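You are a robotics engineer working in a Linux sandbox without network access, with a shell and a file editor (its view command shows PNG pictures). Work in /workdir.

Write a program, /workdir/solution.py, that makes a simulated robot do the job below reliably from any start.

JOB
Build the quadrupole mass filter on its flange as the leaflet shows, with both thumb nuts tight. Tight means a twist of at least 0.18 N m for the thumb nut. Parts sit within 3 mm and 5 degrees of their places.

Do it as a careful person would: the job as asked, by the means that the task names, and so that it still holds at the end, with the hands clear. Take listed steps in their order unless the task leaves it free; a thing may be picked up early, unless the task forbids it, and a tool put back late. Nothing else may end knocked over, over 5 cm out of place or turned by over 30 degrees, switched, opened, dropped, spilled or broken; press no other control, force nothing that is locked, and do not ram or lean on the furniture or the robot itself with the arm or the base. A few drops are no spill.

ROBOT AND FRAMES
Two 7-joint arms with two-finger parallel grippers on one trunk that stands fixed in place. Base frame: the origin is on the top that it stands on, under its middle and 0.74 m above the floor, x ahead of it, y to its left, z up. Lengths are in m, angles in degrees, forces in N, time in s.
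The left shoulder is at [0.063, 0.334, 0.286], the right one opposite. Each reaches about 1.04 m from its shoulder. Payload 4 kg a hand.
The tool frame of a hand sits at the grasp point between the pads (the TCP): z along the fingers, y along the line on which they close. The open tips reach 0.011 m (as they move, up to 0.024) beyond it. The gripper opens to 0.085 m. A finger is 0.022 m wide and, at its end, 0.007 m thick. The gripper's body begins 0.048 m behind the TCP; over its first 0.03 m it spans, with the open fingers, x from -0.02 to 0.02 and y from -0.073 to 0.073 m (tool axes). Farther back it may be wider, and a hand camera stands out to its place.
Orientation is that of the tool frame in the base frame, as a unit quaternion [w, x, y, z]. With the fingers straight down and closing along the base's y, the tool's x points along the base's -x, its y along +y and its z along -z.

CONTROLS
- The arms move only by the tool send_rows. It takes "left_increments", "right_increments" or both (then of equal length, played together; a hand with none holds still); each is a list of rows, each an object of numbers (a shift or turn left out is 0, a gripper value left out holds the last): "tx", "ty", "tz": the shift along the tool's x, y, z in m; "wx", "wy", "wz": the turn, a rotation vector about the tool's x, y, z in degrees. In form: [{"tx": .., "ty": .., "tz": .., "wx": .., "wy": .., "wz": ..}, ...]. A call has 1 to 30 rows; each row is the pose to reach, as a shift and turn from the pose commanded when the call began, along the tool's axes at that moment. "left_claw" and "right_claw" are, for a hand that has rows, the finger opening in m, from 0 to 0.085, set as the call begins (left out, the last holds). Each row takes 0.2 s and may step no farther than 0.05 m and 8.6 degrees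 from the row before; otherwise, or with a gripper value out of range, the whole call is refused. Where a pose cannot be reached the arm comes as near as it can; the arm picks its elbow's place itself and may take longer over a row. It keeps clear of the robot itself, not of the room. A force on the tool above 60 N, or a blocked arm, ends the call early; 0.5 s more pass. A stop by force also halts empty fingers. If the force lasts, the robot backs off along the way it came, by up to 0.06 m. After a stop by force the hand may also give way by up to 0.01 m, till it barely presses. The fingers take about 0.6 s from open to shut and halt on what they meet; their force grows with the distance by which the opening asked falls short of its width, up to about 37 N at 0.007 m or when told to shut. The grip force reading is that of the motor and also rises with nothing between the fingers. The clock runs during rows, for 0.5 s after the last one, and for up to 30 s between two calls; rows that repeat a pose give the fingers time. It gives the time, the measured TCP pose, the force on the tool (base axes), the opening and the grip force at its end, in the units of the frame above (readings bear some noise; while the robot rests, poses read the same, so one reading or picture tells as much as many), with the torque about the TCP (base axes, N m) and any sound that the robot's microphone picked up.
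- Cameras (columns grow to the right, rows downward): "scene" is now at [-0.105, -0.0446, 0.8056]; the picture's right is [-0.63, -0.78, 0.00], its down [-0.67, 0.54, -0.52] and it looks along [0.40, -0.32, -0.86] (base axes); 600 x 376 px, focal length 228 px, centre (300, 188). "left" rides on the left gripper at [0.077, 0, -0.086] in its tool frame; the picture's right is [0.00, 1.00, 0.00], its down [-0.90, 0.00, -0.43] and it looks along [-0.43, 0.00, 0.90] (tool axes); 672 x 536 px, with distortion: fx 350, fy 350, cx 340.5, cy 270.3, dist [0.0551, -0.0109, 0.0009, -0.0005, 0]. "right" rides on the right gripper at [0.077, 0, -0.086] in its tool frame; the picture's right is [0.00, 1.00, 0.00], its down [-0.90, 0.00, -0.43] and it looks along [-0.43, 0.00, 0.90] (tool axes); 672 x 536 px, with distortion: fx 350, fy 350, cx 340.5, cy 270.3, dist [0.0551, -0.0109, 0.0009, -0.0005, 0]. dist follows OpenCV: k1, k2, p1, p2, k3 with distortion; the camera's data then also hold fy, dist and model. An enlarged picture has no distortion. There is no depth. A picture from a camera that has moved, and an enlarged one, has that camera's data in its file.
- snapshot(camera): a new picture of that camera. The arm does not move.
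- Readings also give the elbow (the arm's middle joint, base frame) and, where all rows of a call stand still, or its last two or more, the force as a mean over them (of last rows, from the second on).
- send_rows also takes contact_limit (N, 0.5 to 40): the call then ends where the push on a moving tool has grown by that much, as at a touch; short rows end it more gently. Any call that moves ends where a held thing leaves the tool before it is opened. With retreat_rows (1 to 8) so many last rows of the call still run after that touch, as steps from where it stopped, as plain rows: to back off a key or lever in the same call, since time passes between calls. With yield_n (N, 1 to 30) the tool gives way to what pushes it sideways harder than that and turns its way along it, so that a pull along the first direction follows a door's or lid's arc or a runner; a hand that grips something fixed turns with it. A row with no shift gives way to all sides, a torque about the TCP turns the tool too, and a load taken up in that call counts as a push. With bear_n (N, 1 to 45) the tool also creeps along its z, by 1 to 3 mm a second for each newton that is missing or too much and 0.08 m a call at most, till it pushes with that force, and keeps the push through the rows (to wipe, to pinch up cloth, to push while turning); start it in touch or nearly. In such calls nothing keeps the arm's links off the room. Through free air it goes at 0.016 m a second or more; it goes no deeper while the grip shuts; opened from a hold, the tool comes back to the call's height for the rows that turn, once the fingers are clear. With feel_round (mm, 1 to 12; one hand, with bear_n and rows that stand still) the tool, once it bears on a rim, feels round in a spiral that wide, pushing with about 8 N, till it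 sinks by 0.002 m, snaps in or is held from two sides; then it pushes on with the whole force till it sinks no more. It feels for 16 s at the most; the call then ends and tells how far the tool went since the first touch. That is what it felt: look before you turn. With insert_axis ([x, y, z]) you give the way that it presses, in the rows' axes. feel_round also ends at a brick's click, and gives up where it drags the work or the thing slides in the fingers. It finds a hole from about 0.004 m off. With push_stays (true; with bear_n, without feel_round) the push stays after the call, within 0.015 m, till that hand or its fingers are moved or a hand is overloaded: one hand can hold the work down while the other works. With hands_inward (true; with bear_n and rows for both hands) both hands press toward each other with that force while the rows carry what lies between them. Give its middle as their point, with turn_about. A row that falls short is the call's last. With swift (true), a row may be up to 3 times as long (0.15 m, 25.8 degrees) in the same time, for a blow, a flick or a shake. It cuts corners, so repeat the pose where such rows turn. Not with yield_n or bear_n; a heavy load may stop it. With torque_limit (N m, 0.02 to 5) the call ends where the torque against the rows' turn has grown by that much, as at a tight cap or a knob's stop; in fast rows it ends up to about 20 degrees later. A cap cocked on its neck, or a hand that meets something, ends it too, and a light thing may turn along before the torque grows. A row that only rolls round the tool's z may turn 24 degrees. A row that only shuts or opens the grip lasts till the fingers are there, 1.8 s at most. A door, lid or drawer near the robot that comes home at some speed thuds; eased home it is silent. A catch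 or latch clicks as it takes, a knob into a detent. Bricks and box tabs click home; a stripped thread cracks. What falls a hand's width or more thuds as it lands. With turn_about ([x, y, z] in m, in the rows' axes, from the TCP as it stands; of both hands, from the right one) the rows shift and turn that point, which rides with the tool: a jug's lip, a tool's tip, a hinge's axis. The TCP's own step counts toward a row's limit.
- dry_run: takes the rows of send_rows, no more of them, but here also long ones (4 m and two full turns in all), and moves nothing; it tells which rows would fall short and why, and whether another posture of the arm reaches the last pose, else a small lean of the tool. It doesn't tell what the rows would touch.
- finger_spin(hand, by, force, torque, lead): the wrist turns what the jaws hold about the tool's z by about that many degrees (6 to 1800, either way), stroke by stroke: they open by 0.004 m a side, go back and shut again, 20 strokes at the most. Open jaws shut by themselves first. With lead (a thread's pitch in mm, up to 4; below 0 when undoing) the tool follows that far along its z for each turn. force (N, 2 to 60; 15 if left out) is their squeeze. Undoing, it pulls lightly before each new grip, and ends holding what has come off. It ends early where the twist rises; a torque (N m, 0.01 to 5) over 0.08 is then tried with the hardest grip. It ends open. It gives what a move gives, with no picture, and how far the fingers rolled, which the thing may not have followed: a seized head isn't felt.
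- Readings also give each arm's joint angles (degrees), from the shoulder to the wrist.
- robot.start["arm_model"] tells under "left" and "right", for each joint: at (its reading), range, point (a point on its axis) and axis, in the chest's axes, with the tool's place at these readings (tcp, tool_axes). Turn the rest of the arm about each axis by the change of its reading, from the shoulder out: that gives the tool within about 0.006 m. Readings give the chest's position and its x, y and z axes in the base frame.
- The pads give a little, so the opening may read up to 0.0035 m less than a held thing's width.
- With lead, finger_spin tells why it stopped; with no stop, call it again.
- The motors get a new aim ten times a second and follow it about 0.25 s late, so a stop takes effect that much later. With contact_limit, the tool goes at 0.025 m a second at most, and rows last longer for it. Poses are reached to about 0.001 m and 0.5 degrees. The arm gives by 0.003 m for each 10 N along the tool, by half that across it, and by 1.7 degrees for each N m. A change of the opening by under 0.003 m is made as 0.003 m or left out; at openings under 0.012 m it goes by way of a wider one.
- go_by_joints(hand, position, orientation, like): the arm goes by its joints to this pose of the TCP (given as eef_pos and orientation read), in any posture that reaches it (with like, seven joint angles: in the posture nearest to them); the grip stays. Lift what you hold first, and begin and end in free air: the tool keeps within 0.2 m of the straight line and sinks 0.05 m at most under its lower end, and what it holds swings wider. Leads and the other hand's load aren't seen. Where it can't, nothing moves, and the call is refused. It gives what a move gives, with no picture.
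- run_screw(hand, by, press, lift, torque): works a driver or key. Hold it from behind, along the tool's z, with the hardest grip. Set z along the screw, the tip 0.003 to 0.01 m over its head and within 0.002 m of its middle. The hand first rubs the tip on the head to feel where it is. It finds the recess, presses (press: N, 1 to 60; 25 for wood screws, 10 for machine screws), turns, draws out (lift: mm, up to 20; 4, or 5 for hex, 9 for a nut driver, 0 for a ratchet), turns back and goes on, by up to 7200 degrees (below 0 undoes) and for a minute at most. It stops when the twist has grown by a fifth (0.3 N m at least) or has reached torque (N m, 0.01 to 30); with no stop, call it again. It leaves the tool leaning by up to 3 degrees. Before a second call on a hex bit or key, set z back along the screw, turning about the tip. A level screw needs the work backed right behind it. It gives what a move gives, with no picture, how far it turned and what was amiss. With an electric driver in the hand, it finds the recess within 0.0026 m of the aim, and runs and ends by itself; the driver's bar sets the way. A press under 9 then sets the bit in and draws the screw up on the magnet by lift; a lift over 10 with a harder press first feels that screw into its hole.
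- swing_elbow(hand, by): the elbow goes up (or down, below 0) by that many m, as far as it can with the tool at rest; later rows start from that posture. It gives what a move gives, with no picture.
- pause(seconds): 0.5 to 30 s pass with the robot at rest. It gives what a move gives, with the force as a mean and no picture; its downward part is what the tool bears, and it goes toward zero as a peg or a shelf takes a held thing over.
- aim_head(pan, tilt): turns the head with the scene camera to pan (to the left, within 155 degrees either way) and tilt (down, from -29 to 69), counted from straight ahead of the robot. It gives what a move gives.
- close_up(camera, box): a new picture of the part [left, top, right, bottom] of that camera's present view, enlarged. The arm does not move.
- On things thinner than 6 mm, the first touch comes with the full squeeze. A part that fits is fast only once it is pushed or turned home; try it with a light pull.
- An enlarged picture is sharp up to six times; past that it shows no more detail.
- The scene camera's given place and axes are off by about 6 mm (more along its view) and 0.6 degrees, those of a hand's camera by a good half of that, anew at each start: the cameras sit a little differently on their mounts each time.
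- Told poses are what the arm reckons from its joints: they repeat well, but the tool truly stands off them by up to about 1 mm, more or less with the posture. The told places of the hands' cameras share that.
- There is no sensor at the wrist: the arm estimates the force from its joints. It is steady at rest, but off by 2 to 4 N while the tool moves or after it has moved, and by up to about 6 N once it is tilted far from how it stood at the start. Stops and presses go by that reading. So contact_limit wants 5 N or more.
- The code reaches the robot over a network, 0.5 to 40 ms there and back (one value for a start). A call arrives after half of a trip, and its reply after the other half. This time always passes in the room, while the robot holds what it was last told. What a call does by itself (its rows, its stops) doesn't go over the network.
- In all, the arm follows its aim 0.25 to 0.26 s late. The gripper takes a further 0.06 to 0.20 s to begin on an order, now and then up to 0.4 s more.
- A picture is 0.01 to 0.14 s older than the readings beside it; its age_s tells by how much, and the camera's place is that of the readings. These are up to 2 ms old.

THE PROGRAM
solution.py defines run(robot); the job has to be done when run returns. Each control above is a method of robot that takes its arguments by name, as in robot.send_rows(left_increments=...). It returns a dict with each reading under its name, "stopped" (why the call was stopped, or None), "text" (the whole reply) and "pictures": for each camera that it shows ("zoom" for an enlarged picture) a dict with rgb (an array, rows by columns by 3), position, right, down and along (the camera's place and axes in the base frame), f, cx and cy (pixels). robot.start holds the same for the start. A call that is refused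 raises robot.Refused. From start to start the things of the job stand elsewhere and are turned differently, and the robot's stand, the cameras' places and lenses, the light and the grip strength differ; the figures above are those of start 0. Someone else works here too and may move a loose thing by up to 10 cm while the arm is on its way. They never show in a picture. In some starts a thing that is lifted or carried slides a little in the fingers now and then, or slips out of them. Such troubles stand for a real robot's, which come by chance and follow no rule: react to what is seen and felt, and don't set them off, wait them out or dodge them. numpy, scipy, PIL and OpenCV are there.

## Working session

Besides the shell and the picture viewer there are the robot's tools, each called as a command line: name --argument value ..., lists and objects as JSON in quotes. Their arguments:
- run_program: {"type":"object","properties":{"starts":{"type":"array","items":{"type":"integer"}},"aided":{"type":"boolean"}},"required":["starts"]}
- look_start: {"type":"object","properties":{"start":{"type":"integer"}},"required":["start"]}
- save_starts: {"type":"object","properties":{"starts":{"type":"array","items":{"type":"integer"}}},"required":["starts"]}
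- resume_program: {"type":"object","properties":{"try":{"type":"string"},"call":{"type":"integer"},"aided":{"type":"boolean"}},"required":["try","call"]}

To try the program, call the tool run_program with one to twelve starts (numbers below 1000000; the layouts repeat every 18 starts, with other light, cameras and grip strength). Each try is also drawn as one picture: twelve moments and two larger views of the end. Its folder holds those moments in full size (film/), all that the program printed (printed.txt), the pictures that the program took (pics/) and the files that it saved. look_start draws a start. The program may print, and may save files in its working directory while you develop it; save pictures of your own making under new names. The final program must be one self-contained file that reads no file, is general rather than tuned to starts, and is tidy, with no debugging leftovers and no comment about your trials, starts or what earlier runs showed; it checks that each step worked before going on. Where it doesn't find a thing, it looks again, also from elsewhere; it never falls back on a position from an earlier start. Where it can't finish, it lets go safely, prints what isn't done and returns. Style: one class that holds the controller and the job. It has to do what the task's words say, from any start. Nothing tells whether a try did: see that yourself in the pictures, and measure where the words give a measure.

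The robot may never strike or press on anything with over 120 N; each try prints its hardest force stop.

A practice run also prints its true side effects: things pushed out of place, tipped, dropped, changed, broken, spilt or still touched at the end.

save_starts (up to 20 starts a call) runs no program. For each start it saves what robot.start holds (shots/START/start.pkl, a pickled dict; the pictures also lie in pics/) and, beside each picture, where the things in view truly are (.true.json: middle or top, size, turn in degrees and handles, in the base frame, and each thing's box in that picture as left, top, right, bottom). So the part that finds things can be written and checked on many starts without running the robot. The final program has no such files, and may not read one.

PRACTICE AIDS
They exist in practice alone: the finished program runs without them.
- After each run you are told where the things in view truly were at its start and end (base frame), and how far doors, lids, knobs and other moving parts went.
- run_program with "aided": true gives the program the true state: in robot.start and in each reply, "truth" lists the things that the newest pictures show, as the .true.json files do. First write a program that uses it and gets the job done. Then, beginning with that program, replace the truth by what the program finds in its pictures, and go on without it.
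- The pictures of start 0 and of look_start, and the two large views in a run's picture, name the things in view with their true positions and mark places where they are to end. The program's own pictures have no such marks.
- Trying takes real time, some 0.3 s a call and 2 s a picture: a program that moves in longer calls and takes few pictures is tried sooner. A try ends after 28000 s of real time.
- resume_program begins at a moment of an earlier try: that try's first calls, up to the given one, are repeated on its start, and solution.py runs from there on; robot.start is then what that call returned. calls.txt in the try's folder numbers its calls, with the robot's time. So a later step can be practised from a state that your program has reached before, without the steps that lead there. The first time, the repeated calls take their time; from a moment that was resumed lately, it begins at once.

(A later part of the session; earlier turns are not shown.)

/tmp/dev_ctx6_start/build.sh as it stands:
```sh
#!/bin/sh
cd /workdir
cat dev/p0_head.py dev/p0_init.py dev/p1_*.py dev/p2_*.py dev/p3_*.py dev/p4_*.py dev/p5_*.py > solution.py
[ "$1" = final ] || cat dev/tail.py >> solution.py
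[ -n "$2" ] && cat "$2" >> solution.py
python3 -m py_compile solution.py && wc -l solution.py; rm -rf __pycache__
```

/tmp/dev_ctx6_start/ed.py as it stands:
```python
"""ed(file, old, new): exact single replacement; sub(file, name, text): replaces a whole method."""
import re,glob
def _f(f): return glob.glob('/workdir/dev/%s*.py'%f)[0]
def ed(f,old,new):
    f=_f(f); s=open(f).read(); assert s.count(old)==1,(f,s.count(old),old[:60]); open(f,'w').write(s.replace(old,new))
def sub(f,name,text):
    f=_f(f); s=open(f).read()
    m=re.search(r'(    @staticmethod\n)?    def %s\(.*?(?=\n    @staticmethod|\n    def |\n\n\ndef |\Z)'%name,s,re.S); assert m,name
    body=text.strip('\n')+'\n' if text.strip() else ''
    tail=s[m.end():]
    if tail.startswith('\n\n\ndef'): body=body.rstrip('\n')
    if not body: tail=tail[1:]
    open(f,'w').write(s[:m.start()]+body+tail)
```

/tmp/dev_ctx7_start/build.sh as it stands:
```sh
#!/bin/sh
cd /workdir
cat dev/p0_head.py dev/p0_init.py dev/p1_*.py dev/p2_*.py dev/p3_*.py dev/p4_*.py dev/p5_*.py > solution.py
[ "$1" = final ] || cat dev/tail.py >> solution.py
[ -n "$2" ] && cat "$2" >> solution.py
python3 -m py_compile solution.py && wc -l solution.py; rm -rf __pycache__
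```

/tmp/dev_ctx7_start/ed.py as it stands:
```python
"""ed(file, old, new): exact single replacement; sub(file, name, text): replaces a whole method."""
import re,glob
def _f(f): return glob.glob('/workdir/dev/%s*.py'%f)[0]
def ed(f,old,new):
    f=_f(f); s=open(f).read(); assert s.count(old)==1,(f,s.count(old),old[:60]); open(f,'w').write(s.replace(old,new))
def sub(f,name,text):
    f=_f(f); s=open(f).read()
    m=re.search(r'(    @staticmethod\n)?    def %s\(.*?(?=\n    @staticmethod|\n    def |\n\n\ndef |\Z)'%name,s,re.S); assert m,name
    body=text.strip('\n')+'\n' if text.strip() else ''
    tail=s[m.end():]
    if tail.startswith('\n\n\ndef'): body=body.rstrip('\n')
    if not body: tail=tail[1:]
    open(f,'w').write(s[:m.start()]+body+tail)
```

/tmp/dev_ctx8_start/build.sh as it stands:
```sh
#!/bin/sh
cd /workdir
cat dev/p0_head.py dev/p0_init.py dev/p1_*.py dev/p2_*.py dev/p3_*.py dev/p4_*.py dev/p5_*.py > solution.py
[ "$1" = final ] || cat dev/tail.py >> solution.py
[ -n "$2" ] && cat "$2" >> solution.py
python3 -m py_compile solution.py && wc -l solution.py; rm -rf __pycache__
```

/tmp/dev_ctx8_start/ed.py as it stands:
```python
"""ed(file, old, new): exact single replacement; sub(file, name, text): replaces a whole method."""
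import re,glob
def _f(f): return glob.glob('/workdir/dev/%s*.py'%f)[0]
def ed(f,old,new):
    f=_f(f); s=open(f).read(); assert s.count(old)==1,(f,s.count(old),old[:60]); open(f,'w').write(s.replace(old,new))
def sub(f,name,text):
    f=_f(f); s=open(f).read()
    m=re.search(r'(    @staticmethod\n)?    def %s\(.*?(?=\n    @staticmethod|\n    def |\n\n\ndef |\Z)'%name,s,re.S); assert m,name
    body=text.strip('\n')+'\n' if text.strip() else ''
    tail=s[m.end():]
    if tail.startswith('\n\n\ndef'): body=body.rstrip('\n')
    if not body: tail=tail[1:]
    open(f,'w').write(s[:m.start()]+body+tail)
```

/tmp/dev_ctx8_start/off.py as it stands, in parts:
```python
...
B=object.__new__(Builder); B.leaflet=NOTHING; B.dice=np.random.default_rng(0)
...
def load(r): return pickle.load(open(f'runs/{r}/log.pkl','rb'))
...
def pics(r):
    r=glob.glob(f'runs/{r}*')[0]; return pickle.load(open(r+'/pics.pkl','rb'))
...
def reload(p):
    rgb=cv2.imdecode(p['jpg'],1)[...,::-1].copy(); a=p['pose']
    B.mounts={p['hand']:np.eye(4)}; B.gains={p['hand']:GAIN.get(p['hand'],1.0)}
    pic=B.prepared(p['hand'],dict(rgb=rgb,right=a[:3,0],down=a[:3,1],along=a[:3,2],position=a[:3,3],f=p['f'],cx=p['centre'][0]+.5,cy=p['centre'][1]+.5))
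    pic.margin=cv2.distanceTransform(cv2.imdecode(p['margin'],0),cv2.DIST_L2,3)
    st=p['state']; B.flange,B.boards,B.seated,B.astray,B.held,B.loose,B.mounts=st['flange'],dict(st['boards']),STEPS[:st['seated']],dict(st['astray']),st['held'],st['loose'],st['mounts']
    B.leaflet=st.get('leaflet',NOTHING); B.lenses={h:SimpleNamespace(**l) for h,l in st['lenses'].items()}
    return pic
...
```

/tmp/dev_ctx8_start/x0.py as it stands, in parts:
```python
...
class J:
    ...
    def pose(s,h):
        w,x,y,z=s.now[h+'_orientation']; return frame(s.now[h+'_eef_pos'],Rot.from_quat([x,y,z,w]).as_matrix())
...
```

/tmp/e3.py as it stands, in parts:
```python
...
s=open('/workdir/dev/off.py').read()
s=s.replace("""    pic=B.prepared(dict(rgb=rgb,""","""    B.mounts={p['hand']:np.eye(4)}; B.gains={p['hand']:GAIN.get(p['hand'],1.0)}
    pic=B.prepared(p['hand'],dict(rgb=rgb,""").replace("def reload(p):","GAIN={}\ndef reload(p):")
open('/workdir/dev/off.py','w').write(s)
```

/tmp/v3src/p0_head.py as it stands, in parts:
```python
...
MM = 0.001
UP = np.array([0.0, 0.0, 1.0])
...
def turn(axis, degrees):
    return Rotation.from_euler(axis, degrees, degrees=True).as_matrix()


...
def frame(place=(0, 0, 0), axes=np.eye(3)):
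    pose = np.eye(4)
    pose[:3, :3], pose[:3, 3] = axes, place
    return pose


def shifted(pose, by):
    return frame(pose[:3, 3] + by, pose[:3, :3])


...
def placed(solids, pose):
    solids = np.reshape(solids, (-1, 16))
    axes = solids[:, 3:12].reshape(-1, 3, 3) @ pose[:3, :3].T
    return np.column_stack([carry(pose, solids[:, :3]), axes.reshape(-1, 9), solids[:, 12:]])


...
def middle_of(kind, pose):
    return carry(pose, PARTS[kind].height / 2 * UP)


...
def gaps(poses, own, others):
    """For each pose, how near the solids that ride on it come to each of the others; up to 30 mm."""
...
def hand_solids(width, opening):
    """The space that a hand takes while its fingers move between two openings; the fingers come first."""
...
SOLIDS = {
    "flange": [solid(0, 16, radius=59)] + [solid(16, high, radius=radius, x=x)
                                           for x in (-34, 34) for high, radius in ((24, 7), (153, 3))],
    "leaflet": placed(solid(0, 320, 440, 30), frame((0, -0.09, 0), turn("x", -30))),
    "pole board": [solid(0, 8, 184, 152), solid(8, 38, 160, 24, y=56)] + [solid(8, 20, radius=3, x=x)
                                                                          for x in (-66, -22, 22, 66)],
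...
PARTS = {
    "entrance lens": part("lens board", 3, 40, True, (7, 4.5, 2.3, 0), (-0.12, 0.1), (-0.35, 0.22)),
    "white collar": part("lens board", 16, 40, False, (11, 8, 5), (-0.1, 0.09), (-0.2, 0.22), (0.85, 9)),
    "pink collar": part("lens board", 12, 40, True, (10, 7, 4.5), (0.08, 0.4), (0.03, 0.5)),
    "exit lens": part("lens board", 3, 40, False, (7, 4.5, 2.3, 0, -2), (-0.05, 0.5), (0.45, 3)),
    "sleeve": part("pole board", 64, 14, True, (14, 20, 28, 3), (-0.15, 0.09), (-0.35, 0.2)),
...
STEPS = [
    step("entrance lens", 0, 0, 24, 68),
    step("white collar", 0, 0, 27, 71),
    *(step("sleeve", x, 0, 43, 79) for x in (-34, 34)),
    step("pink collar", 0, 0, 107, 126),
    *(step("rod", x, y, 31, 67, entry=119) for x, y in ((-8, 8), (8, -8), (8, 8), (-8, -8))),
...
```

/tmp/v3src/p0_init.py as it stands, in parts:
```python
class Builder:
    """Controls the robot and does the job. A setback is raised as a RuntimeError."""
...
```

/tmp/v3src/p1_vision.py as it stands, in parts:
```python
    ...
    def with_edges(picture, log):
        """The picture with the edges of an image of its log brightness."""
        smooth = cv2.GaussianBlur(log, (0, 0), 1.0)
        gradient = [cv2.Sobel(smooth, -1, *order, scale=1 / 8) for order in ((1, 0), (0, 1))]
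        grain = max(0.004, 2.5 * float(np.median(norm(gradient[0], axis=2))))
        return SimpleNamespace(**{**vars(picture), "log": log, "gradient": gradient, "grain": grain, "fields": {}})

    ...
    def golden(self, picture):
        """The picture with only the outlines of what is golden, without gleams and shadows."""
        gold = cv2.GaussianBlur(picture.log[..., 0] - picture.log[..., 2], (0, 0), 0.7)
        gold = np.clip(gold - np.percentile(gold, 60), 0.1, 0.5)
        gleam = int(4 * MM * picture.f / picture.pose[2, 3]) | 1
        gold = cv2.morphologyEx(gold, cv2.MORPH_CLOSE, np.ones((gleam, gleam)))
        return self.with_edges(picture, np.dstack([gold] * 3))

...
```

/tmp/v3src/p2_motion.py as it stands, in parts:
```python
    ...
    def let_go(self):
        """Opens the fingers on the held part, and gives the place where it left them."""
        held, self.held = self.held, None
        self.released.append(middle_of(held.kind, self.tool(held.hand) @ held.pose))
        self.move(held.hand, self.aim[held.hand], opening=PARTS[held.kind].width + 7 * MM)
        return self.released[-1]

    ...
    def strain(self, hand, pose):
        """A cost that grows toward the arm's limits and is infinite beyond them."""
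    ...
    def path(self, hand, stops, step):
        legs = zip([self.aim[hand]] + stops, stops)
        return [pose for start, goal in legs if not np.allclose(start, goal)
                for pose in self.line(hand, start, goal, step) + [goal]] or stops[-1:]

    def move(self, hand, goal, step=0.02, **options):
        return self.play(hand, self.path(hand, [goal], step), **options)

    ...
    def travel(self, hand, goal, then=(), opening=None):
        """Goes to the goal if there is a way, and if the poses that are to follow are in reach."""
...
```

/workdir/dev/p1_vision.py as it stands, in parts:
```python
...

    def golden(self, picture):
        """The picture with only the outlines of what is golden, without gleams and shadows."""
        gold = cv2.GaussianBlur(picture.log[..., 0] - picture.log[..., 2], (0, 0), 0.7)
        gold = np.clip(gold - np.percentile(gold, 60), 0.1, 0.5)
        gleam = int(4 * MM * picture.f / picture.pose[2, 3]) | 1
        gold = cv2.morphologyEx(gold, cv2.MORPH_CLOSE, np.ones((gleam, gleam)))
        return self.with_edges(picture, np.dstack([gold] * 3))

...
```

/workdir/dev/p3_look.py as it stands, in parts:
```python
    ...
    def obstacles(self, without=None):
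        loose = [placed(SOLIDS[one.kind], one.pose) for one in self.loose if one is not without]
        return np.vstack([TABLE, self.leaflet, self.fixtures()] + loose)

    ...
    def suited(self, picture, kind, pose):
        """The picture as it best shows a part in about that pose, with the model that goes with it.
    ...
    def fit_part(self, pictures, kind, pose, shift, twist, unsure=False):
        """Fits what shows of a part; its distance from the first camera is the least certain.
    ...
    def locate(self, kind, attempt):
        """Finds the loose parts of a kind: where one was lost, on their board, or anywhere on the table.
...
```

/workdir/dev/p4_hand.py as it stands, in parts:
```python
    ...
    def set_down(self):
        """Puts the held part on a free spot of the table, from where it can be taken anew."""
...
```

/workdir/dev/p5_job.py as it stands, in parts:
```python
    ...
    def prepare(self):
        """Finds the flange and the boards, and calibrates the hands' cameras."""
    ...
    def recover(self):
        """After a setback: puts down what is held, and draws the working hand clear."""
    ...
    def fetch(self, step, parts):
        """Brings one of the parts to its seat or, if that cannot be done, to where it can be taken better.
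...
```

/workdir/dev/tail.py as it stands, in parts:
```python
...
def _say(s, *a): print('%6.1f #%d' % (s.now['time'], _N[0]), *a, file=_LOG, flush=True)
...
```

View /workdir/view/a.png

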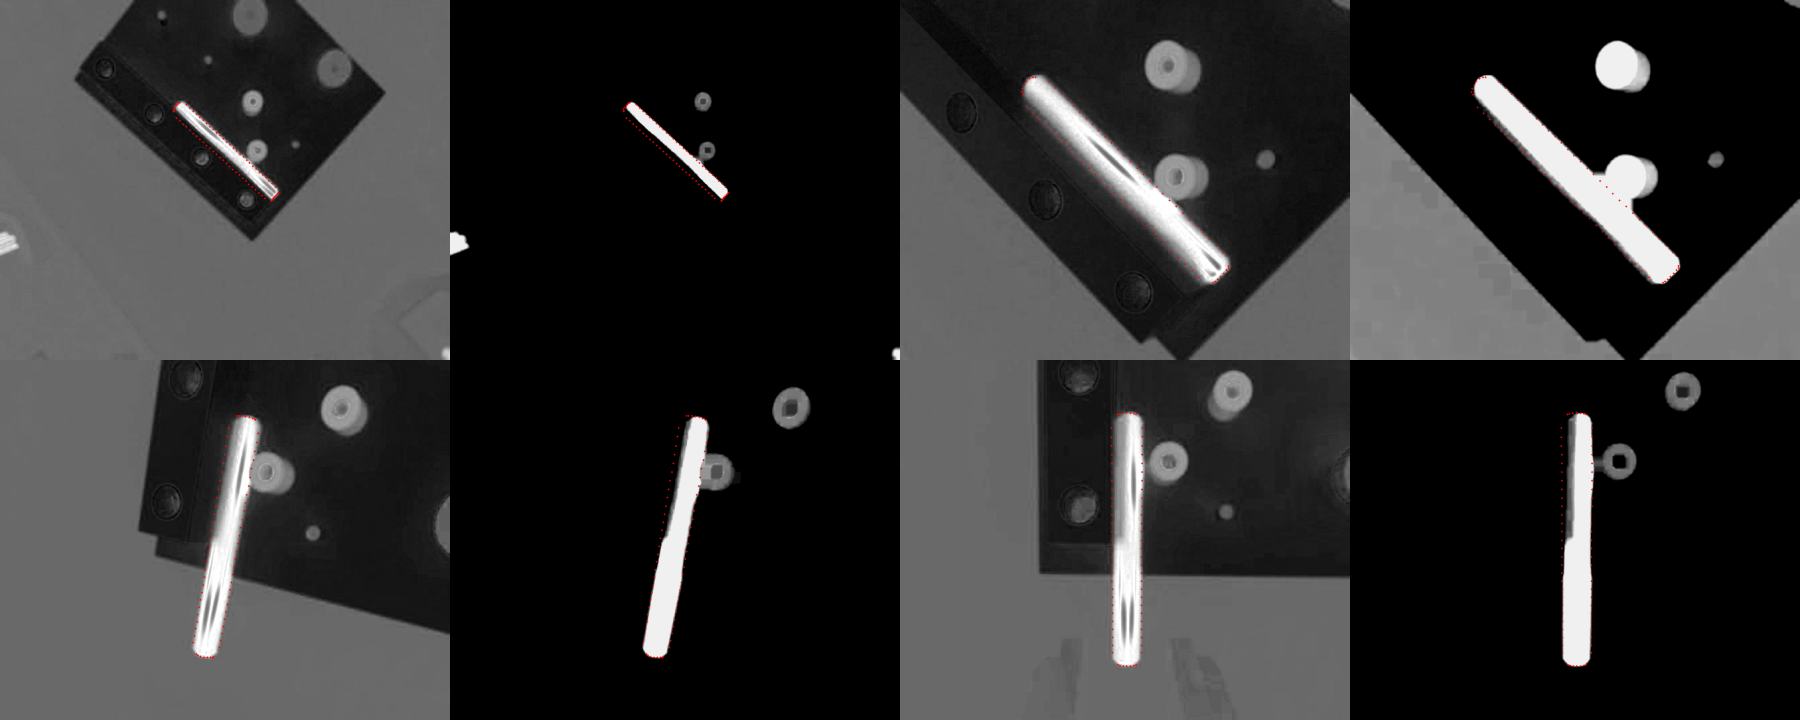

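```bash
cd /workdir; cat > /tmp/g2.py <<'E'
exec(open('/workdir/dev/off.py').read())
def golden2(picture,size=22,lo=.1,hi=.5):
    gold = cv2.GaussianBlur(picture.log[..., 0] - picture.log[..., 2], (0, 0), 0.7)
    gleam, wide = (np.ones((int(w * MM * picture.f / picture.pose[2, 3]) | 1,) * 2) for w in (4, size))
    gold = np.clip(cv2.morphologyEx(gold, cv2.MORPH_TOPHAT, wide), lo, hi)
    return B.with_edges(picture, np.dstack([cv2.morphologyEx(gold, cv2.MORPH_CLOSE, gleam)] * 3))
rows=[]
fs=sorted(glob.glob('runs/*/pics.pkl'))[int(sys.argv[1])::2]
for f in fs:
    try: P=pickle.load(open(f,'rb'))
    except Exception: continue
    seen=0
    for n,p in enumerate(P):
        if 'state' not in p or 'rod' not in p['state']['astray'] or p['state']['held'] or not p.get('truth') or 'lenses' not in p['state']: continue
        tr=[t for t in p['truth'] if t['name']=='pole rod' and t.get('tilt',0)>55]
        if not tr or seen>=6: continue
        c=[q[2] for q in p['fits'] if len(q)>2 and abs(q[2][2,2])<.6 and min(norm(middle_of('rod',q[2])-t['centre']) for t in tr)<.006]
        if not c: continue
        seen+=1; pic=reload(p); pose=c[-1]; out=[]
        for g in (None,golden2,lambda p:golden2(p,22,.15,.6),lambda p:golden2(p,32)):
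            if g: B.golden=g
            fit=B.fit_part([B.suited(pic,'rod',pose)],'rod',pose,1.5,2); B.__dict__.pop('golden',None)
            out+=[fit.support,1e3*min(norm((middle_of('rod',fit.pose)-t['centre'])[:2]) for t in tr)]
        rows.append(out); 
        if min(out[::2])<.55: print(f.split('/')[1],n,np.array(out))
rows=np.array(rows); print(len(rows),'mean',rows.mean(0),'p10',np.percentile(rows[:,::2],10,axis=0))
E
(timeout 500 python3 /tmp/g2.py 0 > /tmp/h1.txt 2>&1 & timeout 500 python3 /tmp/g2.py 1 > /tmp/h2.txt 2>&1; wait); tail -30 /tmp/h1.txt; tail -30 /tmp/h2.txt
```

```text
034_start103 79 [0.54 0.66 0.6  0.55 0.55 0.86 0.6  0.51]
034_start105 111 [0.54 1.12 0.54 1.08 0.49 1.13 0.55 1.08]
064_start311 11 [0.5  1.54 0.45 1.53 0.47 1.31 0.45 1.49]
064_start311 12 [0.52 2.78 0.46 2.58 0.47 2.74 0.51 2.55]
064_start311 14 [0.42 1.44 0.67 1.18 0.54 1.22 0.72 1.19]
49 mean [0.8  1.31 0.82 1.24 0.74 1.3  0.82 1.23] p10 [0.57 0.6  0.56 0.59]
021_start2 79 [0.55 6.41 0.56 6.59 0.53 8.08 0.56 6.59]
022_start6 59 [0.49 1.72 0.71 0.69 0.67 0.79 0.7  0.63]
022_start6 66 [0.48 1.92 0.83 1.02 0.81 1.08 0.76 0.99]
022_start6 67 [0.49 2.39 0.77 1.54 0.73 1.63 0.75 1.54]
022_start6 74 [0.49 1.7  0.8  0.85 0.81 0.82 0.72 0.82]
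022_start6 75 [0.47 2.14 0.79 1.31 0.74 1.35 0.75 1.33]
022_start6 76 [0.49 1.46 0.69 0.42 0.74 0.59 0.61 0.4 ]
025_start4 81 [0.51 4.11 0.53 2.18 0.54 4.45 0.52 2.74]
026_start8 94 [0.58 1.1  0.58 1.1  0.54 1.07 0.58 1.13]
028_start34 79 [0.52 1.62 0.52 1.65 0.49 1.29 0.53 1.71]
034_start100 85 [0.53 0.89 0.56 0.8  0.5  0.77 0.6  0.81]
034_start106 105 [0.33 1.53 0.34 1.49 0.33 1.55 0.34 1.47]
034_start108 67 [0.39 1.   0.69 0.93 0.7  0.94 0.71 0.93]
034_start108 70 [0.39 0.11 0.53 0.87 0.52 0.79 0.57 0.9 ]
034_start108 71 [0.48 2.17 0.7  1.76 0.7  0.62 0.68 1.54]
45 mean [0.71 1.47 0.78 1.32 0.73 1.43 0.77 1.32] p10 [0.48 0.56 0.53 0.56]
```

```bash
cd /workdir; python3 - <<'E'
import sys; sys.path.insert(0,'/workdir/dev')
from ed import *
sub('p1','golden','''    def golden(self, picture):
        """The picture with only the outlines of what is slender and more golden than its ground, without gleams."""
        gleam, ground = (np.ones((int(size * MM * picture.f / picture.pose[2, 3]) | 1,) * 2) for size in (4, 28))
        gold = cv2.GaussianBlur(picture.log[..., 0] - picture.log[..., 2], (0, 0), 0.7)
        gold = np.clip(cv2.morphologyEx(gold, cv2.MORPH_TOPHAT, ground), 0.1, 0.5)
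        return self.with_edges(picture, np.dstack([cv2.morphologyEx(gold, cv2.MORPH_CLOSE, gleam)] * 3))
''')
E
cat > dev/plant.py <<'E'


# ---- PLANT: topples round parts against the rack, and recovers them ----
_R = np.random.default_rng()
class _Got(Exception): pass
def _plant(s, step):
    kind = step.kind; m = PARTS[kind]; bd = s.boards['pole board']; hand = s.held.hand
    own = np.vstack([hand_solids(m.width, m.width + 7 * MM), placed(SOLIDS[kind], s.held.pose)])
    for k in range(1500):
        side = _R.choice([-1, 1]); x = _R.uniform(-.025, .025) - side * m.height / 2; tilt = _R.uniform(20, 35) if m.long else _R.uniform(45, 60)
        pose = bd @ frame((x, .044 - m.width / 2 - _R.uniform(.001, .004 + k * 1e-5), .008 + m.width / 2 + _R.uniform(.001, .003 + k * 1e-5)), turn('y', side * tilt) @ turn('z', _R.uniform(0, 360)))
        tool = pose @ inv(s.held.pose); up = [shifted(tool, h * UP) for h in (0, .02, .05, .08, .11)]
        if s.strain(hand, tool) < 1.5 and gaps(up, own, s.obstacles()).min() > .7 * MM and s.travel(hand, up[-1], [tool]):
            s.move(hand, tool, .005, contact_limit=8); s.astray[kind] = s.let_go(); s.released = []; s.move(hand, up[-1]); _say(s, 'PLANTED', kind); return True
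    s.set_down(); return False
def _carry(s, st): raise _Got()
Builder.carry_to_flange = _carry
def _build(s):
    s.prepare(); s.locate('rod', 0); res = []
    for k in _R.permutation([5, 2, 9]):
        step = STEPS[k]; planted = False
        for rep in range(3):
            got = False
            for attempt in range(9):
                try:
                    parts = s.locate(step.kind, attempt)
                    if planted: parts = [p for p in parts if p.pose[2, 2] < .9] or [min(parts, key=lambda p: norm((p.pose[:3, 3] - s.astray[step.kind])[:2]))]
                    s.fetch(step, parts)
                except _Got: got = True; break
                except s.setbacks: s.recover()
            if planted: res.append((step.kind, attempt + 1 if got else 'FAIL')); _say(s, 'RESULT', res[-1])
            if not got: break
            if rep == 2: s.set_down(); break
            try: planted = _plant(s, step)
            except s.setbacks: s.recover(); planted = True
    print('plant', res)
Builder.build = _build
E
dev/build.sh dev dev/plant.py
```

```text
1786 solution.py
```

run_program --starts '[0,1,2,4,7,10]' --aided true

```text
start 0: the program ran to its end; ended at 836 s after 380 calls; force stops 0; side effects: none; picture: runs/065_start0/film.png
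truly, at the start (base frame, m): entrance lens middle [0.038, -0.2, 0.018], turned -4.0 degrees; white pole collar middle [0.159, -0.225, 0.024], turned -173.0 degrees; pink pole collar middle [0.163, -0.133, 0.022], turned -4.0 degrees; exit lens middle [0.043, -0.124, 0.02], turned -4.0 degrees; pole rod middle [0.601, -0.121, 0.058], turned -12.0 degrees; pole rod middle [0.644, -0.13, 0.058], turned -12.0 degrees; pole rod middle [0.687, -0.139, 0.058], turned -12.0 degrees; pole rod middle [0.73, -0.149, 0.058], turned -12.0 degrees; long sleeve middle [0.589, -0.176, 0.04], turned -12.0 degrees; short spacer middle [0.651, -0.18, 0.016], turned 15.0 degrees; long sleeve middle [0.718, -0.203, 0.04], turned -12.0 degrees; short spacer middle [0.62, -0.224, 0.016], turned -159.0 degrees; thumb nut middle [0.584, -0.21, 0.016], turned 80.0 degrees; thumb nut middle [0.674, -0.229, 0.016], turned -6.0 degrees; quadrupole leaflet middle [0.637, 0.151, 0.133], turned -13.0 degrees; pole board middle [0.654, -0.19, 0.019], turned -12.0 degrees
truly, at the end (base frame, m): entrance lens middle [0.038, -0.2, 0.018], turned -4.0 degrees; white pole collar middle [0.159, -0.225, 0.024], turned -173.0 degrees; pink pole collar middle [0.163, -0.133, 0.022], turned -4.0 degrees; exit lens middle [0.043, -0.124, 0.02], turned -4.0 degrees; pole rod middle [0.606, -0.115, 0.058], turned -3.0 degrees; pole rod middle [0.65, -0.117, 0.058], turned -2.0 degrees; pole rod middle [0.534, -0.36, 0.006], turned 3.0 degrees; pole rod middle [0.738, -0.121, 0.058], turned -3.0 degrees; long sleeve middle [0.29, -0.309, 0.032], turned -1.0 degrees; short spacer middle [0.44, -0.31, 0.008], turned -33.0 degrees; long sleeve middle [0.736, -0.177, 0.04], turned -3.0 degrees; short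 spacer middle [0.644, -0.182, 0.016], turned -159.0 degrees; thumb nut middle [0.604, -0.205, 0.016], turned 89.0 degrees; thumb nut middle [0.693, -0.214, 0.016], turned 9.0 degrees; quadrupole flange middle [0.38, -0.19, 0.077], turned 0.0 degrees; lens board middle [0.1, -0.167, 0.008], turned -4.0 degrees
plant [('rod', 2), ('rod', 4), ('sleeve', 3), ('sleeve', 2)]

start 1: the program ran to its end; ended at 1905 s after 752 calls; force stops 0; side effects: none; picture: runs/065_start1/film.png
truly, at the start (base frame, m): entrance lens middle [0.155, -0.205, 0.018], turned -14.0 degrees; white pole collar middle [0.239, -0.246, 0.024], turned 13.0 degrees; pink pole collar middle [0.29, -0.161, 0.022], turned -14.0 degrees; exit lens middle [0.174, -0.132, 0.02], turned -14.0 degrees; pole rod middle [0.672, -0.136, 0.058], turned 1.0 degrees; pole rod middle [0.716, -0.136, 0.058], turned 1.0 degrees; pole rod middle [0.76, -0.135, 0.058], turned 1.0 degrees; pole rod middle [0.804, -0.135, 0.058], turned 1.0 degrees; long sleeve middle [0.672, -0.192, 0.04], turned 1.0 degrees; long sleeve middle [0.804, -0.191, 0.04], turned 1.0 degrees; short spacer middle [0.815, -0.235, 0.016], turned -69.0 degrees; thumb nut middle [0.698, -0.244, 0.016], turned 1.0 degrees; thumb nut middle [0.78, -0.243, 0.016], turned 1.0 degrees; blue lab t-shirt middle [0.367, 0.042, 0.044], its own corners (two of the hem, then the upper outer ends) [[0.376, -0.052, 0.004], [0.348, 0.052, 0.002], [0.496, -0.038, 0.012], [0.308, -0.027, 0.001]], the middle of its top edge [0.4, 0.153, 0.004], 12% lying open; quadrupole leaflet middle [0.803, 0.1, 0.133], turned 20.0 degrees; quadrupole flange middle [0.48, -0.19, 0.077], turned 0.0 degrees
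truly, at the end (base frame, m): entrance lens middle [0.155, -0.205, 0.018], turned -14.0 degrees; white pole collar middle [0.239, -0.246, 0.024], turned 13.0 degrees; pink pole collar middle [0.29, -0.161, 0.022], turned -14.0 degrees; exit lens middle [0.174, -0.132, 0.02], turned -14.0 degrees; pole rod middle [0.755, -0.152, 0.014], turned -89.0 degrees; pole rod middle [0.326, -0.189, 0.078], turned -48.0 degrees; pole rod middle [0.76, -0.135, 0.058], turned 1.0 degrees; pole rod middle [0.804, -0.134, 0.058], turned 1.0 degrees; long sleeve middle [0.9, -0.17, 0.007], turned -91.0 degrees; short spacer middle [0.389, -0.308, 0.008], turned -24.0 degrees; thumb nut middle [0.698, -0.244, 0.016], turned 1.0 degrees; thumb nut middle [0.78, -0.243, 0.016], turned 1.0 degrees; quadrupole flange middle [0.48, -0.19, 0.077], turned 0.0 degrees; lens board middle [0.222, -0.183, 0.008], turned -14.0 degrees; blue lab t-shirt middle [0.367, 0.042, 0.044], its own corners (two of the hem, then the upper outer ends) [[0.376, -0.052, 0.004], [0.348, 0.052, 0.002], [0.496, -0.038, 0.012], [0.308, -0.027, 0.001]], the middle of its top edge [0.4, 0.153, 0.004], 12% lying open; pole board middle [0.739, -0.191, 0.019], turned 1.0 degrees
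plant [('sleeve', 5), ('sleeve', 'FAIL'), ('rod', 4), ('rod', 1)]

start 2: the program ran to its end; ended at 1481 s after 453 calls; force stops 0; side effects: none; picture: runs/065_start2/film.png
truly, at the start (base frame, m): entrance lens middle [0.065, -0.227, 0.018], turned 2.0 degrees; white pole collar middle [0.182, -0.213, 0.024], turned 175.0 degrees; pink pole collar middle [0.182, -0.147, 0.022], turned 2.0 degrees; exit lens middle [0.062, -0.151, 0.02], turned 2.0 degrees; pole rod middle [0.575, -0.166, 0.058], turned 8.0 degrees; pole rod middle [0.619, -0.159, 0.058], turned 8.0 degrees; pole rod middle [0.662, -0.153, 0.058], turned 8.0 degrees; pole rod middle [0.706, -0.146, 0.058], turned 8.0 degrees; long sleeve middle [0.583, -0.221, 0.04], turned 8.0 degrees; short spacer middle [0.656, -0.244, 0.016], turned -93.0 degrees; long sleeve middle [0.714, -0.202, 0.04], turned 8.0 degrees; short spacer middle [0.67, -0.208, 0.016], turned 8.0 degrees; thumb nut middle [0.6, -0.258, 0.016], turned 105.0 degrees; thumb nut middle [0.697, -0.257, 0.016], turned 8.0 degrees; quadrupole leaflet middle [0.656, 0.02, 0.133], turned -1.0 degrees; pole board middle [0.649, -0.211, 0.019], turned 8.0 degrees
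truly, at the end (base frame, m): entrance lens middle [0.065, -0.227, 0.018], turned 2.0 degrees; white pole collar middle [0.182, -0.213, 0.024], turned 175.0 degrees; pink pole collar middle [0.182, -0.147, 0.022], turned 2.0 degrees; exit lens middle [0.062, -0.151, 0.02], turned 2.0 degrees; pole rod middle [0.575, -0.165, 0.058], turned 8.0 degrees; pole rod middle [0.7, -0.165, 0.014], turned -82.0 degrees; pole rod middle [0.662, -0.153, 0.058], turned 8.0 degrees; pole rod middle [0.706, -0.146, 0.058], turned 8.0 degrees; long sleeve middle [0.47, -0.308, 0.032], turned -104.0 degrees; short spacer middle [0.656, -0.243, 0.016], turned -93.0 degrees; long sleeve middle [0.714, -0.202, 0.04], turned 8.0 degrees; short spacer middle [0.26, -0.309, 0.007], turned -150.0 degrees; thumb nut middle [0.6, -0.258, 0.016], turned 105.0 degrees; thumb nut middle [0.697, -0.257, 0.016], turned 8.0 degrees; quadrupole flange middle [0.38, -0.19, 0.077], turned 0.0 degrees; lens board middle [0.123, -0.187, 0.008], turned 2.0 degrees
plant [('sleeve', 2), ('sleeve', 2), ('rod', 'FAIL')]

start 4: the program ran to its end; ended at 1130 s after 403 calls; force stops 0; side effects: none; picture: runs/065_start4/film.png
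truly, at the start (base frame, m): entrance lens middle [0.047, -0.225, 0.018], turned 2.0 degrees; white pole collar middle [0.167, -0.222, 0.024], turned 2.0 degrees; pink pole collar middle [0.165, -0.146, 0.022], turned 2.0 degrees; exit lens middle [0.045, -0.149, 0.02], turned 2.0 degrees; pole rod middle [0.597, -0.125, 0.058], turned -8.0 degrees; pole rod middle [0.64, -0.131, 0.058], turned -8.0 degrees; pole rod middle [0.684, -0.137, 0.058], turned -8.0 degrees; pole rod middle [0.727, -0.143, 0.058], turned -8.0 degrees; long sleeve middle [0.589, -0.18, 0.04], turned -8.0 degrees; short spacer middle [0.648, -0.162, 0.016], turned 80.0 degrees; long sleeve middle [0.72, -0.198, 0.04], turned -8.0 degrees; short spacer middle [0.648, -0.217, 0.016], turned 101.0 degrees; thumb nut middle [0.591, -0.22, 0.016], turned 32.0 degrees; thumb nut middle [0.688, -0.246, 0.016], turned -8.0 degrees; quadrupole leaflet middle [0.678, 0.034, 0.133], turned 1.0 degrees; pole board middle [0.654, -0.189, 0.019], turned -8.0 degrees
truly, at the end (base frame, m): entrance lens middle [0.047, -0.225, 0.018], turned 2.0 degrees; white pole collar middle [0.167, -0.222, 0.024], turned 2.0 degrees; pink pole collar middle [0.165, -0.146, 0.022], turned 2.0 degrees; exit lens middle [0.045, -0.149, 0.02], turned 2.0 degrees; pole rod middle [0.395, -0.403, 0.006], turned 141.0 degrees; pole rod middle [0.64, -0.131, 0.058], turned -8.0 degrees; pole rod middle [0.684, -0.137, 0.058], turned -8.0 degrees; pole rod middle [0.727, -0.143, 0.058], turned -8.0 degrees; long sleeve middle [0.645, -0.15, 0.015], turned 82.0 degrees; short spacer middle [0.648, -0.192, 0.016], turned 100.0 degrees; long sleeve middle [0.72, -0.198, 0.04], turned -8.0 degrees; short spacer middle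 [0.472, -0.309, 0.008], turned 114.0 degrees; thumb nut middle [0.591, -0.22, 0.016], turned 32.0 degrees; thumb nut middle [0.688, -0.246, 0.016], turned -8.0 degrees; lens board middle [0.106, -0.186, 0.008], turned 2.0 degrees; quadrupole flange middle [0.38, -0.19, 0.077], turned 0.0 degrees
plant [('sleeve', 'FAIL'), ('rod', 1), ('rod', 1)]

start 7: the program ran to its end; ended at 1684 s after 511 calls; force stops 0; side effects: none; picture: runs/065_start7/film.png
truly, at the start (base frame, m): entrance lens middle [0.053, -0.231, 0.018], turned 9.0 degrees; white pole collar middle [0.185, -0.221, 0.022], turned 91.0 degrees; pink pole collar middle [0.159, -0.137, 0.022], turned 9.0 degrees; exit lens middle [0.041, -0.156, 0.02], turned 9.0 degrees; pole rod middle [0.585, -0.155, 0.058], turned 10.0 degrees; pole rod middle [0.628, -0.148, 0.058], turned 10.0 degrees; pole rod middle [0.672, -0.14, 0.058], turned 10.0 degrees; pole rod middle [0.715, -0.132, 0.058], turned 10.0 degrees; long sleeve middle [0.595, -0.21, 0.04], turned 10.0 degrees; short spacer middle [0.638, -0.203, 0.016], turned 10.0 degrees; long sleeve middle [0.725, -0.187, 0.04], turned 10.0 degrees; short spacer middle [0.691, -0.21, 0.016], turned 9.0 degrees; thumb nut middle [0.607, -0.254, 0.016], turned -45.0 degrees; thumb nut middle [0.691, -0.248, 0.016], turned -141.0 degrees; blue lab t-shirt middle [0.267, 0.042, 0.044], its own corners (two of the hem, then the upper outer ends) [[0.276, -0.052, 0.004], [0.248, 0.052, 0.002], [0.396, -0.039, 0.012], [0.208, -0.027, 0.001]], the middle of its top edge [0.3, 0.152, 0.004], 12% lying open; quadrupole flange middle [0.38, -0.19, 0.077], turned 0.0 degrees
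truly, at the end (base frame, m): entrance lens middle [0.053, -0.231, 0.018], turned 9.0 degrees; white pole collar middle [0.185, -0.221, 0.022], turned 91.0 degrees; pink pole collar middle [0.159, -0.137, 0.022], turned 9.0 degrees; exit lens middle [0.041, -0.156, 0.02], turned 9.0 degrees; pole rod middle [0.585, -0.155, 0.058], turned 10.0 degrees; pole rod middle [0.628, -0.147, 0.058], turned 10.0 degrees; pole rod middle [0.64, -0.18, 0.014], turned 100.0 degrees; pole rod middle [0.715, -0.132, 0.058], turned 10.0 degrees; long sleeve middle [0.667, -0.16, 0.015], turned -80.0 degrees; long sleeve middle [0.725, -0.187, 0.04], turned 10.0 degrees; short spacer middle [0.499, -0.28, 0.008], turned -80.0 degrees; thumb nut middle [0.608, -0.254, 0.016], turned -45.0 degrees; thumb nut middle [0.691, -0.248, 0.016], turned -141.0 degrees; quadrupole flange middle [0.38, -0.19, 0.077], turned 0.0 degrees; pole board middle [0.66, -0.199, 0.019], turned 10.0 degrees; blue lab t-shirt middle [0.267, 0.042, 0.044], its own corners (two of the hem, then the upper outer ends) [[0.276, -0.052, 0.004], [0.248, 0.052, 0.002], [0.396, -0.039, 0.012], [0.208, -0.027, 0.001]], the middle of its top edge [0.3, 0.152, 0.004], 12% lying open
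plant [('rod', 'FAIL'), ('sleeve', 'FAIL')]

start 10: the program ran to its end; ended at 1660 s after 559 calls; force stops 0; side effects: none; picture: runs/065_start10/film.png
truly, at the start (base frame, m): entrance lens middle [0.046, -0.227, 0.018], turned -4.0 degrees; white pole collar middle [0.165, -0.235, 0.024], turned -4.0 degrees; pink pole collar middle [0.188, -0.131, 0.02], turned -132.0 degrees; exit lens middle [0.051, -0.152, 0.02], turned -4.0 degrees; pole rod middle [0.583, -0.13, 0.058], turned -5.0 degrees; pole rod middle [0.627, -0.133, 0.058], turned -5.0 degrees; pole rod middle [0.671, -0.137, 0.058], turned -5.0 degrees; pole rod middle [0.715, -0.14, 0.058], turned -5.0 degrees; long sleeve middle [0.579, -0.186, 0.04], turned -5.0 degrees; short spacer middle [0.677, -0.189, 0.016], turned -18.0 degrees; long sleeve middle [0.71, -0.196, 0.04], turned -5.0 degrees; short spacer middle [0.642, -0.257, 0.016], turned 10.0 degrees; thumb nut middle [0.574, -0.232, 0.016], turned 75.0 degrees; thumb nut middle [0.713, -0.238, 0.016], turned -103.0 degrees; quadrupole leaflet middle [0.731, 0.042, 0.133], turned 10.0 degrees; pole board middle [0.644, -0.191, 0.019], turned -5.0 degrees
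truly, at the end (base frame, m): entrance lens middle [0.046, -0.227, 0.018], turned -4.0 degrees; white pole collar middle [0.165, -0.235, 0.024], turned -4.0 degrees; pink pole collar middle [0.188, -0.131, 0.02], turned -132.0 degrees; exit lens middle [0.051, -0.152, 0.02], turned -4.0 degrees; pole rod middle [0.583, -0.13, 0.058], turned -5.0 degrees; pole rod middle [0.687, -0.159, 0.014], turned 83.0 degrees; pole rod middle [0.671, -0.137, 0.058], turned -5.0 degrees; pole rod middle [0.715, -0.14, 0.058], turned -5.0 degrees; long sleeve middle [0.2, -0.28, 0.032], turned -127.0 degrees; short spacer middle [0.674, -0.215, 0.016], turned -27.0 degrees; long sleeve middle [0.71, -0.196, 0.04], turned -5.0 degrees; short spacer middle [0.469, -0.31, 0.008], turned -7.0 degrees; thumb nut middle [0.574, -0.232, 0.016], turned 75.0 degrees; thumb nut middle [0.713, -0.238, 0.016], turned -103.0 degrees; pole board middle [0.644, -0.191, 0.019], turned -5.0 degrees; quadrupole leaflet middle [0.731, 0.042, 0.133], turned 10.0 degrees
plant [('sleeve', 4), ('sleeve', 2), ('rod', 2), ('rod', 'FAIL')]
```

```bash
cd /workdir; cp /tmp/final_v3.py solution.py; for s in 4 2 10; do echo "== $s"; awk '/PLANTED/{buf=""} {buf=buf"\n"$0} /FAIL/{print buf}' runs/065_start$s/dev.txt | grep -v -E " survey | NO (left|right)" | cut -c1-170 | head -24; done
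```

```text
== 4

 105.4 #66 PLANTED sleeve
 119.6 #72 examine pic14 [ 651.6 -151.1   27.7] -> [ 651.5 -151.1   28.4] az-8 t81.6 s0.79 ERR [-0.5 -0.1  0.4] tt99 (1.3s)
 119.6 #72 approach NO WAY (6.4s)
 119.6 #72 approach NO WAY (0.0s)
 144.8 #79 push [ 651.5 -151.1   28.4] -> [ 522.7 -133.4   28.4] (1.6s)
 171.2 #88 examine pic17 [ 647.6 -150.5   14.8] -> [ 647.6 -150.5   14.9] az-7 t90.9 s0.84 ERR [-0.4  0.5 -0.1] tt90 (1.3s)
 173.8 #91 examine pic18 [ 645.2 -152.    33.1] ->  (1.2s)
 173.8 #91 approach NO WAY (7.5s)
 173.8 #91 approach NO WAY (0.0s)
 173.8 #91 RAISE in push RuntimeError('there is no way to take the sleeve')
 230.4 #101 examine pic21 [ 647.4 -150.4   15.2] -> [ 647.4 -150.4   14.8] az-8 t90.1 s0.72 ERR [-0.6  0.6 -0.2] tt90 (1.3s)
 246.7 #107 examine pic23 [ 647.3 -150.4   16.1] -> [ 647.5 -150.3   15. ] az-8 t90.2 s0.89 ERR [-0.5  0.7  0. ] tt90 (1.3s)
 246.7 #107 approach NO WAY (7.6s)
 246.7 #107 approach NO WAY (0.0s)
 246.7 #107 RAISE in push RuntimeError('there is no way to take the sleeve')
 295.4 #114 examine pic25 [ 647.5 -150.5   15.9] -> [ 647.7 -150.4   14.5] az-8 t89.7 s0.69 ERR [-0.3  0.6 -0.5] tt90 (1.3s)
 314.5 #120 examine pic27 [ 647.6 -151.1   19.4] -> [ 647.5 -150.5   15. ] az-8 t90.2 s0.81 ERR [-0.5  0.5  0. ] tt90 (1.2s)
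 314.5 #120 approach NO WAY (7.9s)
 314.5 #120 approach NO WAY (0.0s)
 314.5 #120 RAISE in push RuntimeError('there is no way to take the sleeve')
 363.1 #127 examine pic29 [ 646.6 -151.1   22.9] -> [ 647.5 -150.7   14.6] az-8 t90.1 s0.64 ERR [-0.5  0.3 -0.4] tt90 (1.3s)
 381.5 #133 examine pic31 [ 647.2 -150.7   16.3] -> [ 647.4 -150.4   14.8] az-8 t89.8 s0.78 ERR [-0.6  0.6 -0.2] tt90 (1.2s)
 409.1 #142 examine pic34 [ 647.4 -150.6   15.5] -> [ 647.5 -150.6   14.6] az-8 t90.2 s0.73 ERR [-0.5  0.4 -0.4] tt90 (1.2s)
== 2

 300.0 #160 PLANTED rod
 318.8 #166 examine pic30 [ 625.8 -177.5   38.8] -> [ 622.4 -178.4   14.2] az-172 t89.1 s0.62 ERR [0.4 0.6 0.2] tt90 (1.0s)
 318.8 #166 approach NO WAY (11.0s)
 318.8 #166 approach NO WAY (0.0s)
 352.1 #172 push [ 622.4 -178.4   14.2] -> [ 671.9 -171.1   14.2] (9.9s)
 373.6 #179 examine pic32 [ 668.7 -168.8   33.8] -> [ 673.  -168.2   13.5] az-171 t90.4 s0.66 ERR [ 1.   0.8 -0.5] tt90 (1.1s)
 373.6 #179 approach NO WAY (11.1s)
 373.6 #179 approach NO WAY (0.0s)
 414.2 #185 push [ 673.  -168.2   13.5] -> [ 697.7 -164.5   13.5] (54.9s)
 433.0 #191 examine pic34 [ 701.1 -164.1   13.9] -> [ 700.8 -164.1   14.3] az-172 t90.7 s0.59 ERR [0.8 0.9 0.3] tt90 (1.2s)
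 454.2 #197 examine pic36 [ 701.4 -164.    13.8] -> [ 701.2 -164.    14.2] az-172 t89.6 s0.61 ERR [1.2 1.  0.2] tt90 (1.2s)
 454.2 #197 approach NO WAY (11.7s)
 454.2 #197 approach NO WAY (0.0s)
 454.2 #197 RAISE in push RuntimeError('there is no way to take the rod')
 505.6 #204 examine pic38 [ 700.8 -164.2   13.8] -> [ 700.8 -164.2   14.5] az-172 t89.2 s0.61 ERR [0.8 0.8 0.5] tt90 (1.1s)
 530.4 #210 examine pic40 [ 700.4 -163.6   13.3] -> [ 700.3 -163.6   13.6] az-171 t90.4 s0.56 ERR [ 0.3  1.4 -0.4] tt90 (1.1s)
 530.4 #210 approach NO WAY (12.6s)
 530.4 #210 approach NO WAY (0.0s)
 530.4 #210 RAISE in push RuntimeError('there is no way to take the rod')
 583.3 #217 examine pic42 [ 700.2 -164.7   26.4] -> [ 701.  -164.3   13.3] az-172 t90.0 s0.65 ERR [ 1.   0.7 -0.7] tt90 (1.0s)
 606.5 #223 examine pic44 [ 701.  -164.2   13.6] -> [ 701.  -164.2   14.1] az-172 t89.3 s0.63 ERR [1.  0.8 0.1] tt90 (1.0s)
 627.9 #229 examine pic46 [ 701.3 -164.3   13.8] -> [ 701.1 -164.3   14.2] az-171 t89.2 s0.61 ERR [1.1 0.7 0.2] tt90 (0.9s)
 627.9 #229 approach NO WAY (11.4s)
== 10

 663.2 #293 PLANTED rod
 688.8 #300 examine pic58 [ 647.2 -181.1   14.5] -> [ 647.3 -181.1   13.7] az-8 t90.2 s0.71 ERR [ 1.3 -0.1 -0.3] tt90 (1.1s)
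 703.5 #303 approach DETOUR right rod [ 597.1 -173.9   13.6] y-29.4 t90.1 lean 90 hold [-2.  0. 56.] open 16 pic59 sup 0.52 0.52 0.52 ERR [ 0.6  0.2 -0.4] tt90 (12.2s)
 707.7 #306 take w 12.0 (0.0s)
 709.8 #308 check_grip pic60 sup 0.66 0.71 0.71 in flange [216.7  16.7  49.6] y-95.0 t90.7 ERR [ 0.2 -0.2 -1.3] tt90 (0.3s)
 712.9 #309 play MISS right stopped in row 11 (right hand): the force on the t off [ 0.3  0.4 35. ] F [-2.0, 0.7, 0.8] J [20.7, 56.3, 28.5, 75.7, -46.5, 58.0, 15.5] (0.0s
 712.9 #309 let_go at 13.8 F [-2.0, 0.7, 0.8]
 714.9 #311 set_down {'sleeve': array([ 199.8, -280.4,   31.1]), 'spacer': array([ 470. , -310.3,    7.3]), 'rod': array([ 646.7, -179.9,   12.8])} (0.3s)
 741.1 #317 examine pic62 [ 647.4 -180.    14.5] -> [ 647.3 -180.    14.4] az-8 t89.7 s0.74 ERR [ 0.3 -0.   0.4] tt90 (1.0s)
 756.0 #320 approach DETOUR right rod [ 597.7 -173.4   14.2] y172.1 t89.9 lean 90 hold [-2.  0. 56.] open 16 pic63 sup 0.52 0.52 0.52 ERR [ 0.2 -0.3  0.3] tt90 (12.3s)
 760.5 #323 take w 12.0 (0.0s)
 762.7 #325 check_grip pic64 sup 0.61 0.69 0.69 in flange [217.   16.9  50.3] y-95.2 t90.6 ERR [ 0.6  0.2 -0.5] tt90 (0.3s)
 765.8 #326 play MISS right stopped in row 11 (right hand): the force on the t off [ 0.5  0.  35.6] F [-0.8, -0.1, 2.4] J [12.7, 54.2, 12.4, 75.5, -31.6, 51.7, 6.4] (0.0s
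 765.8 #326 let_go at 14.0 F [-0.8, -0.1, 2.4]
 767.8 #328 set_down {'sleeve': array([ 199.8, -280.4,   31.1]), 'spacer': array([ 470. , -310.3,    7.3]), 'rod': array([ 647.1, -179.5,   13.2])} (0.3s)
 792.9 #334 examine pic66 [ 647.6 -181.1   13.9] -> [ 647.5 -181.1   14. ] az-8 t89.6 s0.76 ERR [ 0.5 -0.1 -0. ] tt90 (1.1s)
 818.2 #340 examine pic68 [ 647.4 -180.9   14.9] -> [ 647.4 -180.8   14.4] az-8 t89.6 s0.77 ERR [0.4 0.2 0.4] tt90 (1.1s)
 833.2 #343 approach DETOUR right rod [ 597.6 -174.    14.1] y175.9 t89.6 lean 90 hold [-2.  0. 56.] open 18 pic69 sup 0.51 0.51 0.51 ERR [0.1 0.1 0.4] tt90 (12.1s)
 837.5 #346 take w 11.6 (0.0s)
 839.7 #348 check_grip pic70 sup 0.56 0.64 0.64 in flange [217.5  16.9  49.6] y-95.9 t90.5 ERR [ 0.  -0.  -1.1] tt90 (0.3s)
 842.9 #349 play MISS right stopped in row 12 (right hand): the force on the t off [-0.2  0.2 36.1] F [0.0, -0.1, 1.9] J [13.2, 54.0, 13.5, 76.1, -33.2, 51.5, 7.7] (0.0s)
 842.9 #349 let_go at 13.8 F [0.0, -0.1, 1.9]
 845.1 #351 set_down {'sleeve': array([ 199.8, -280.4,   31.1]), 'spacer': array([ 470. , -310.3,    7.3]), 'rod': array([ 646.8, -179.6,   13.1])} (0.3s)
```

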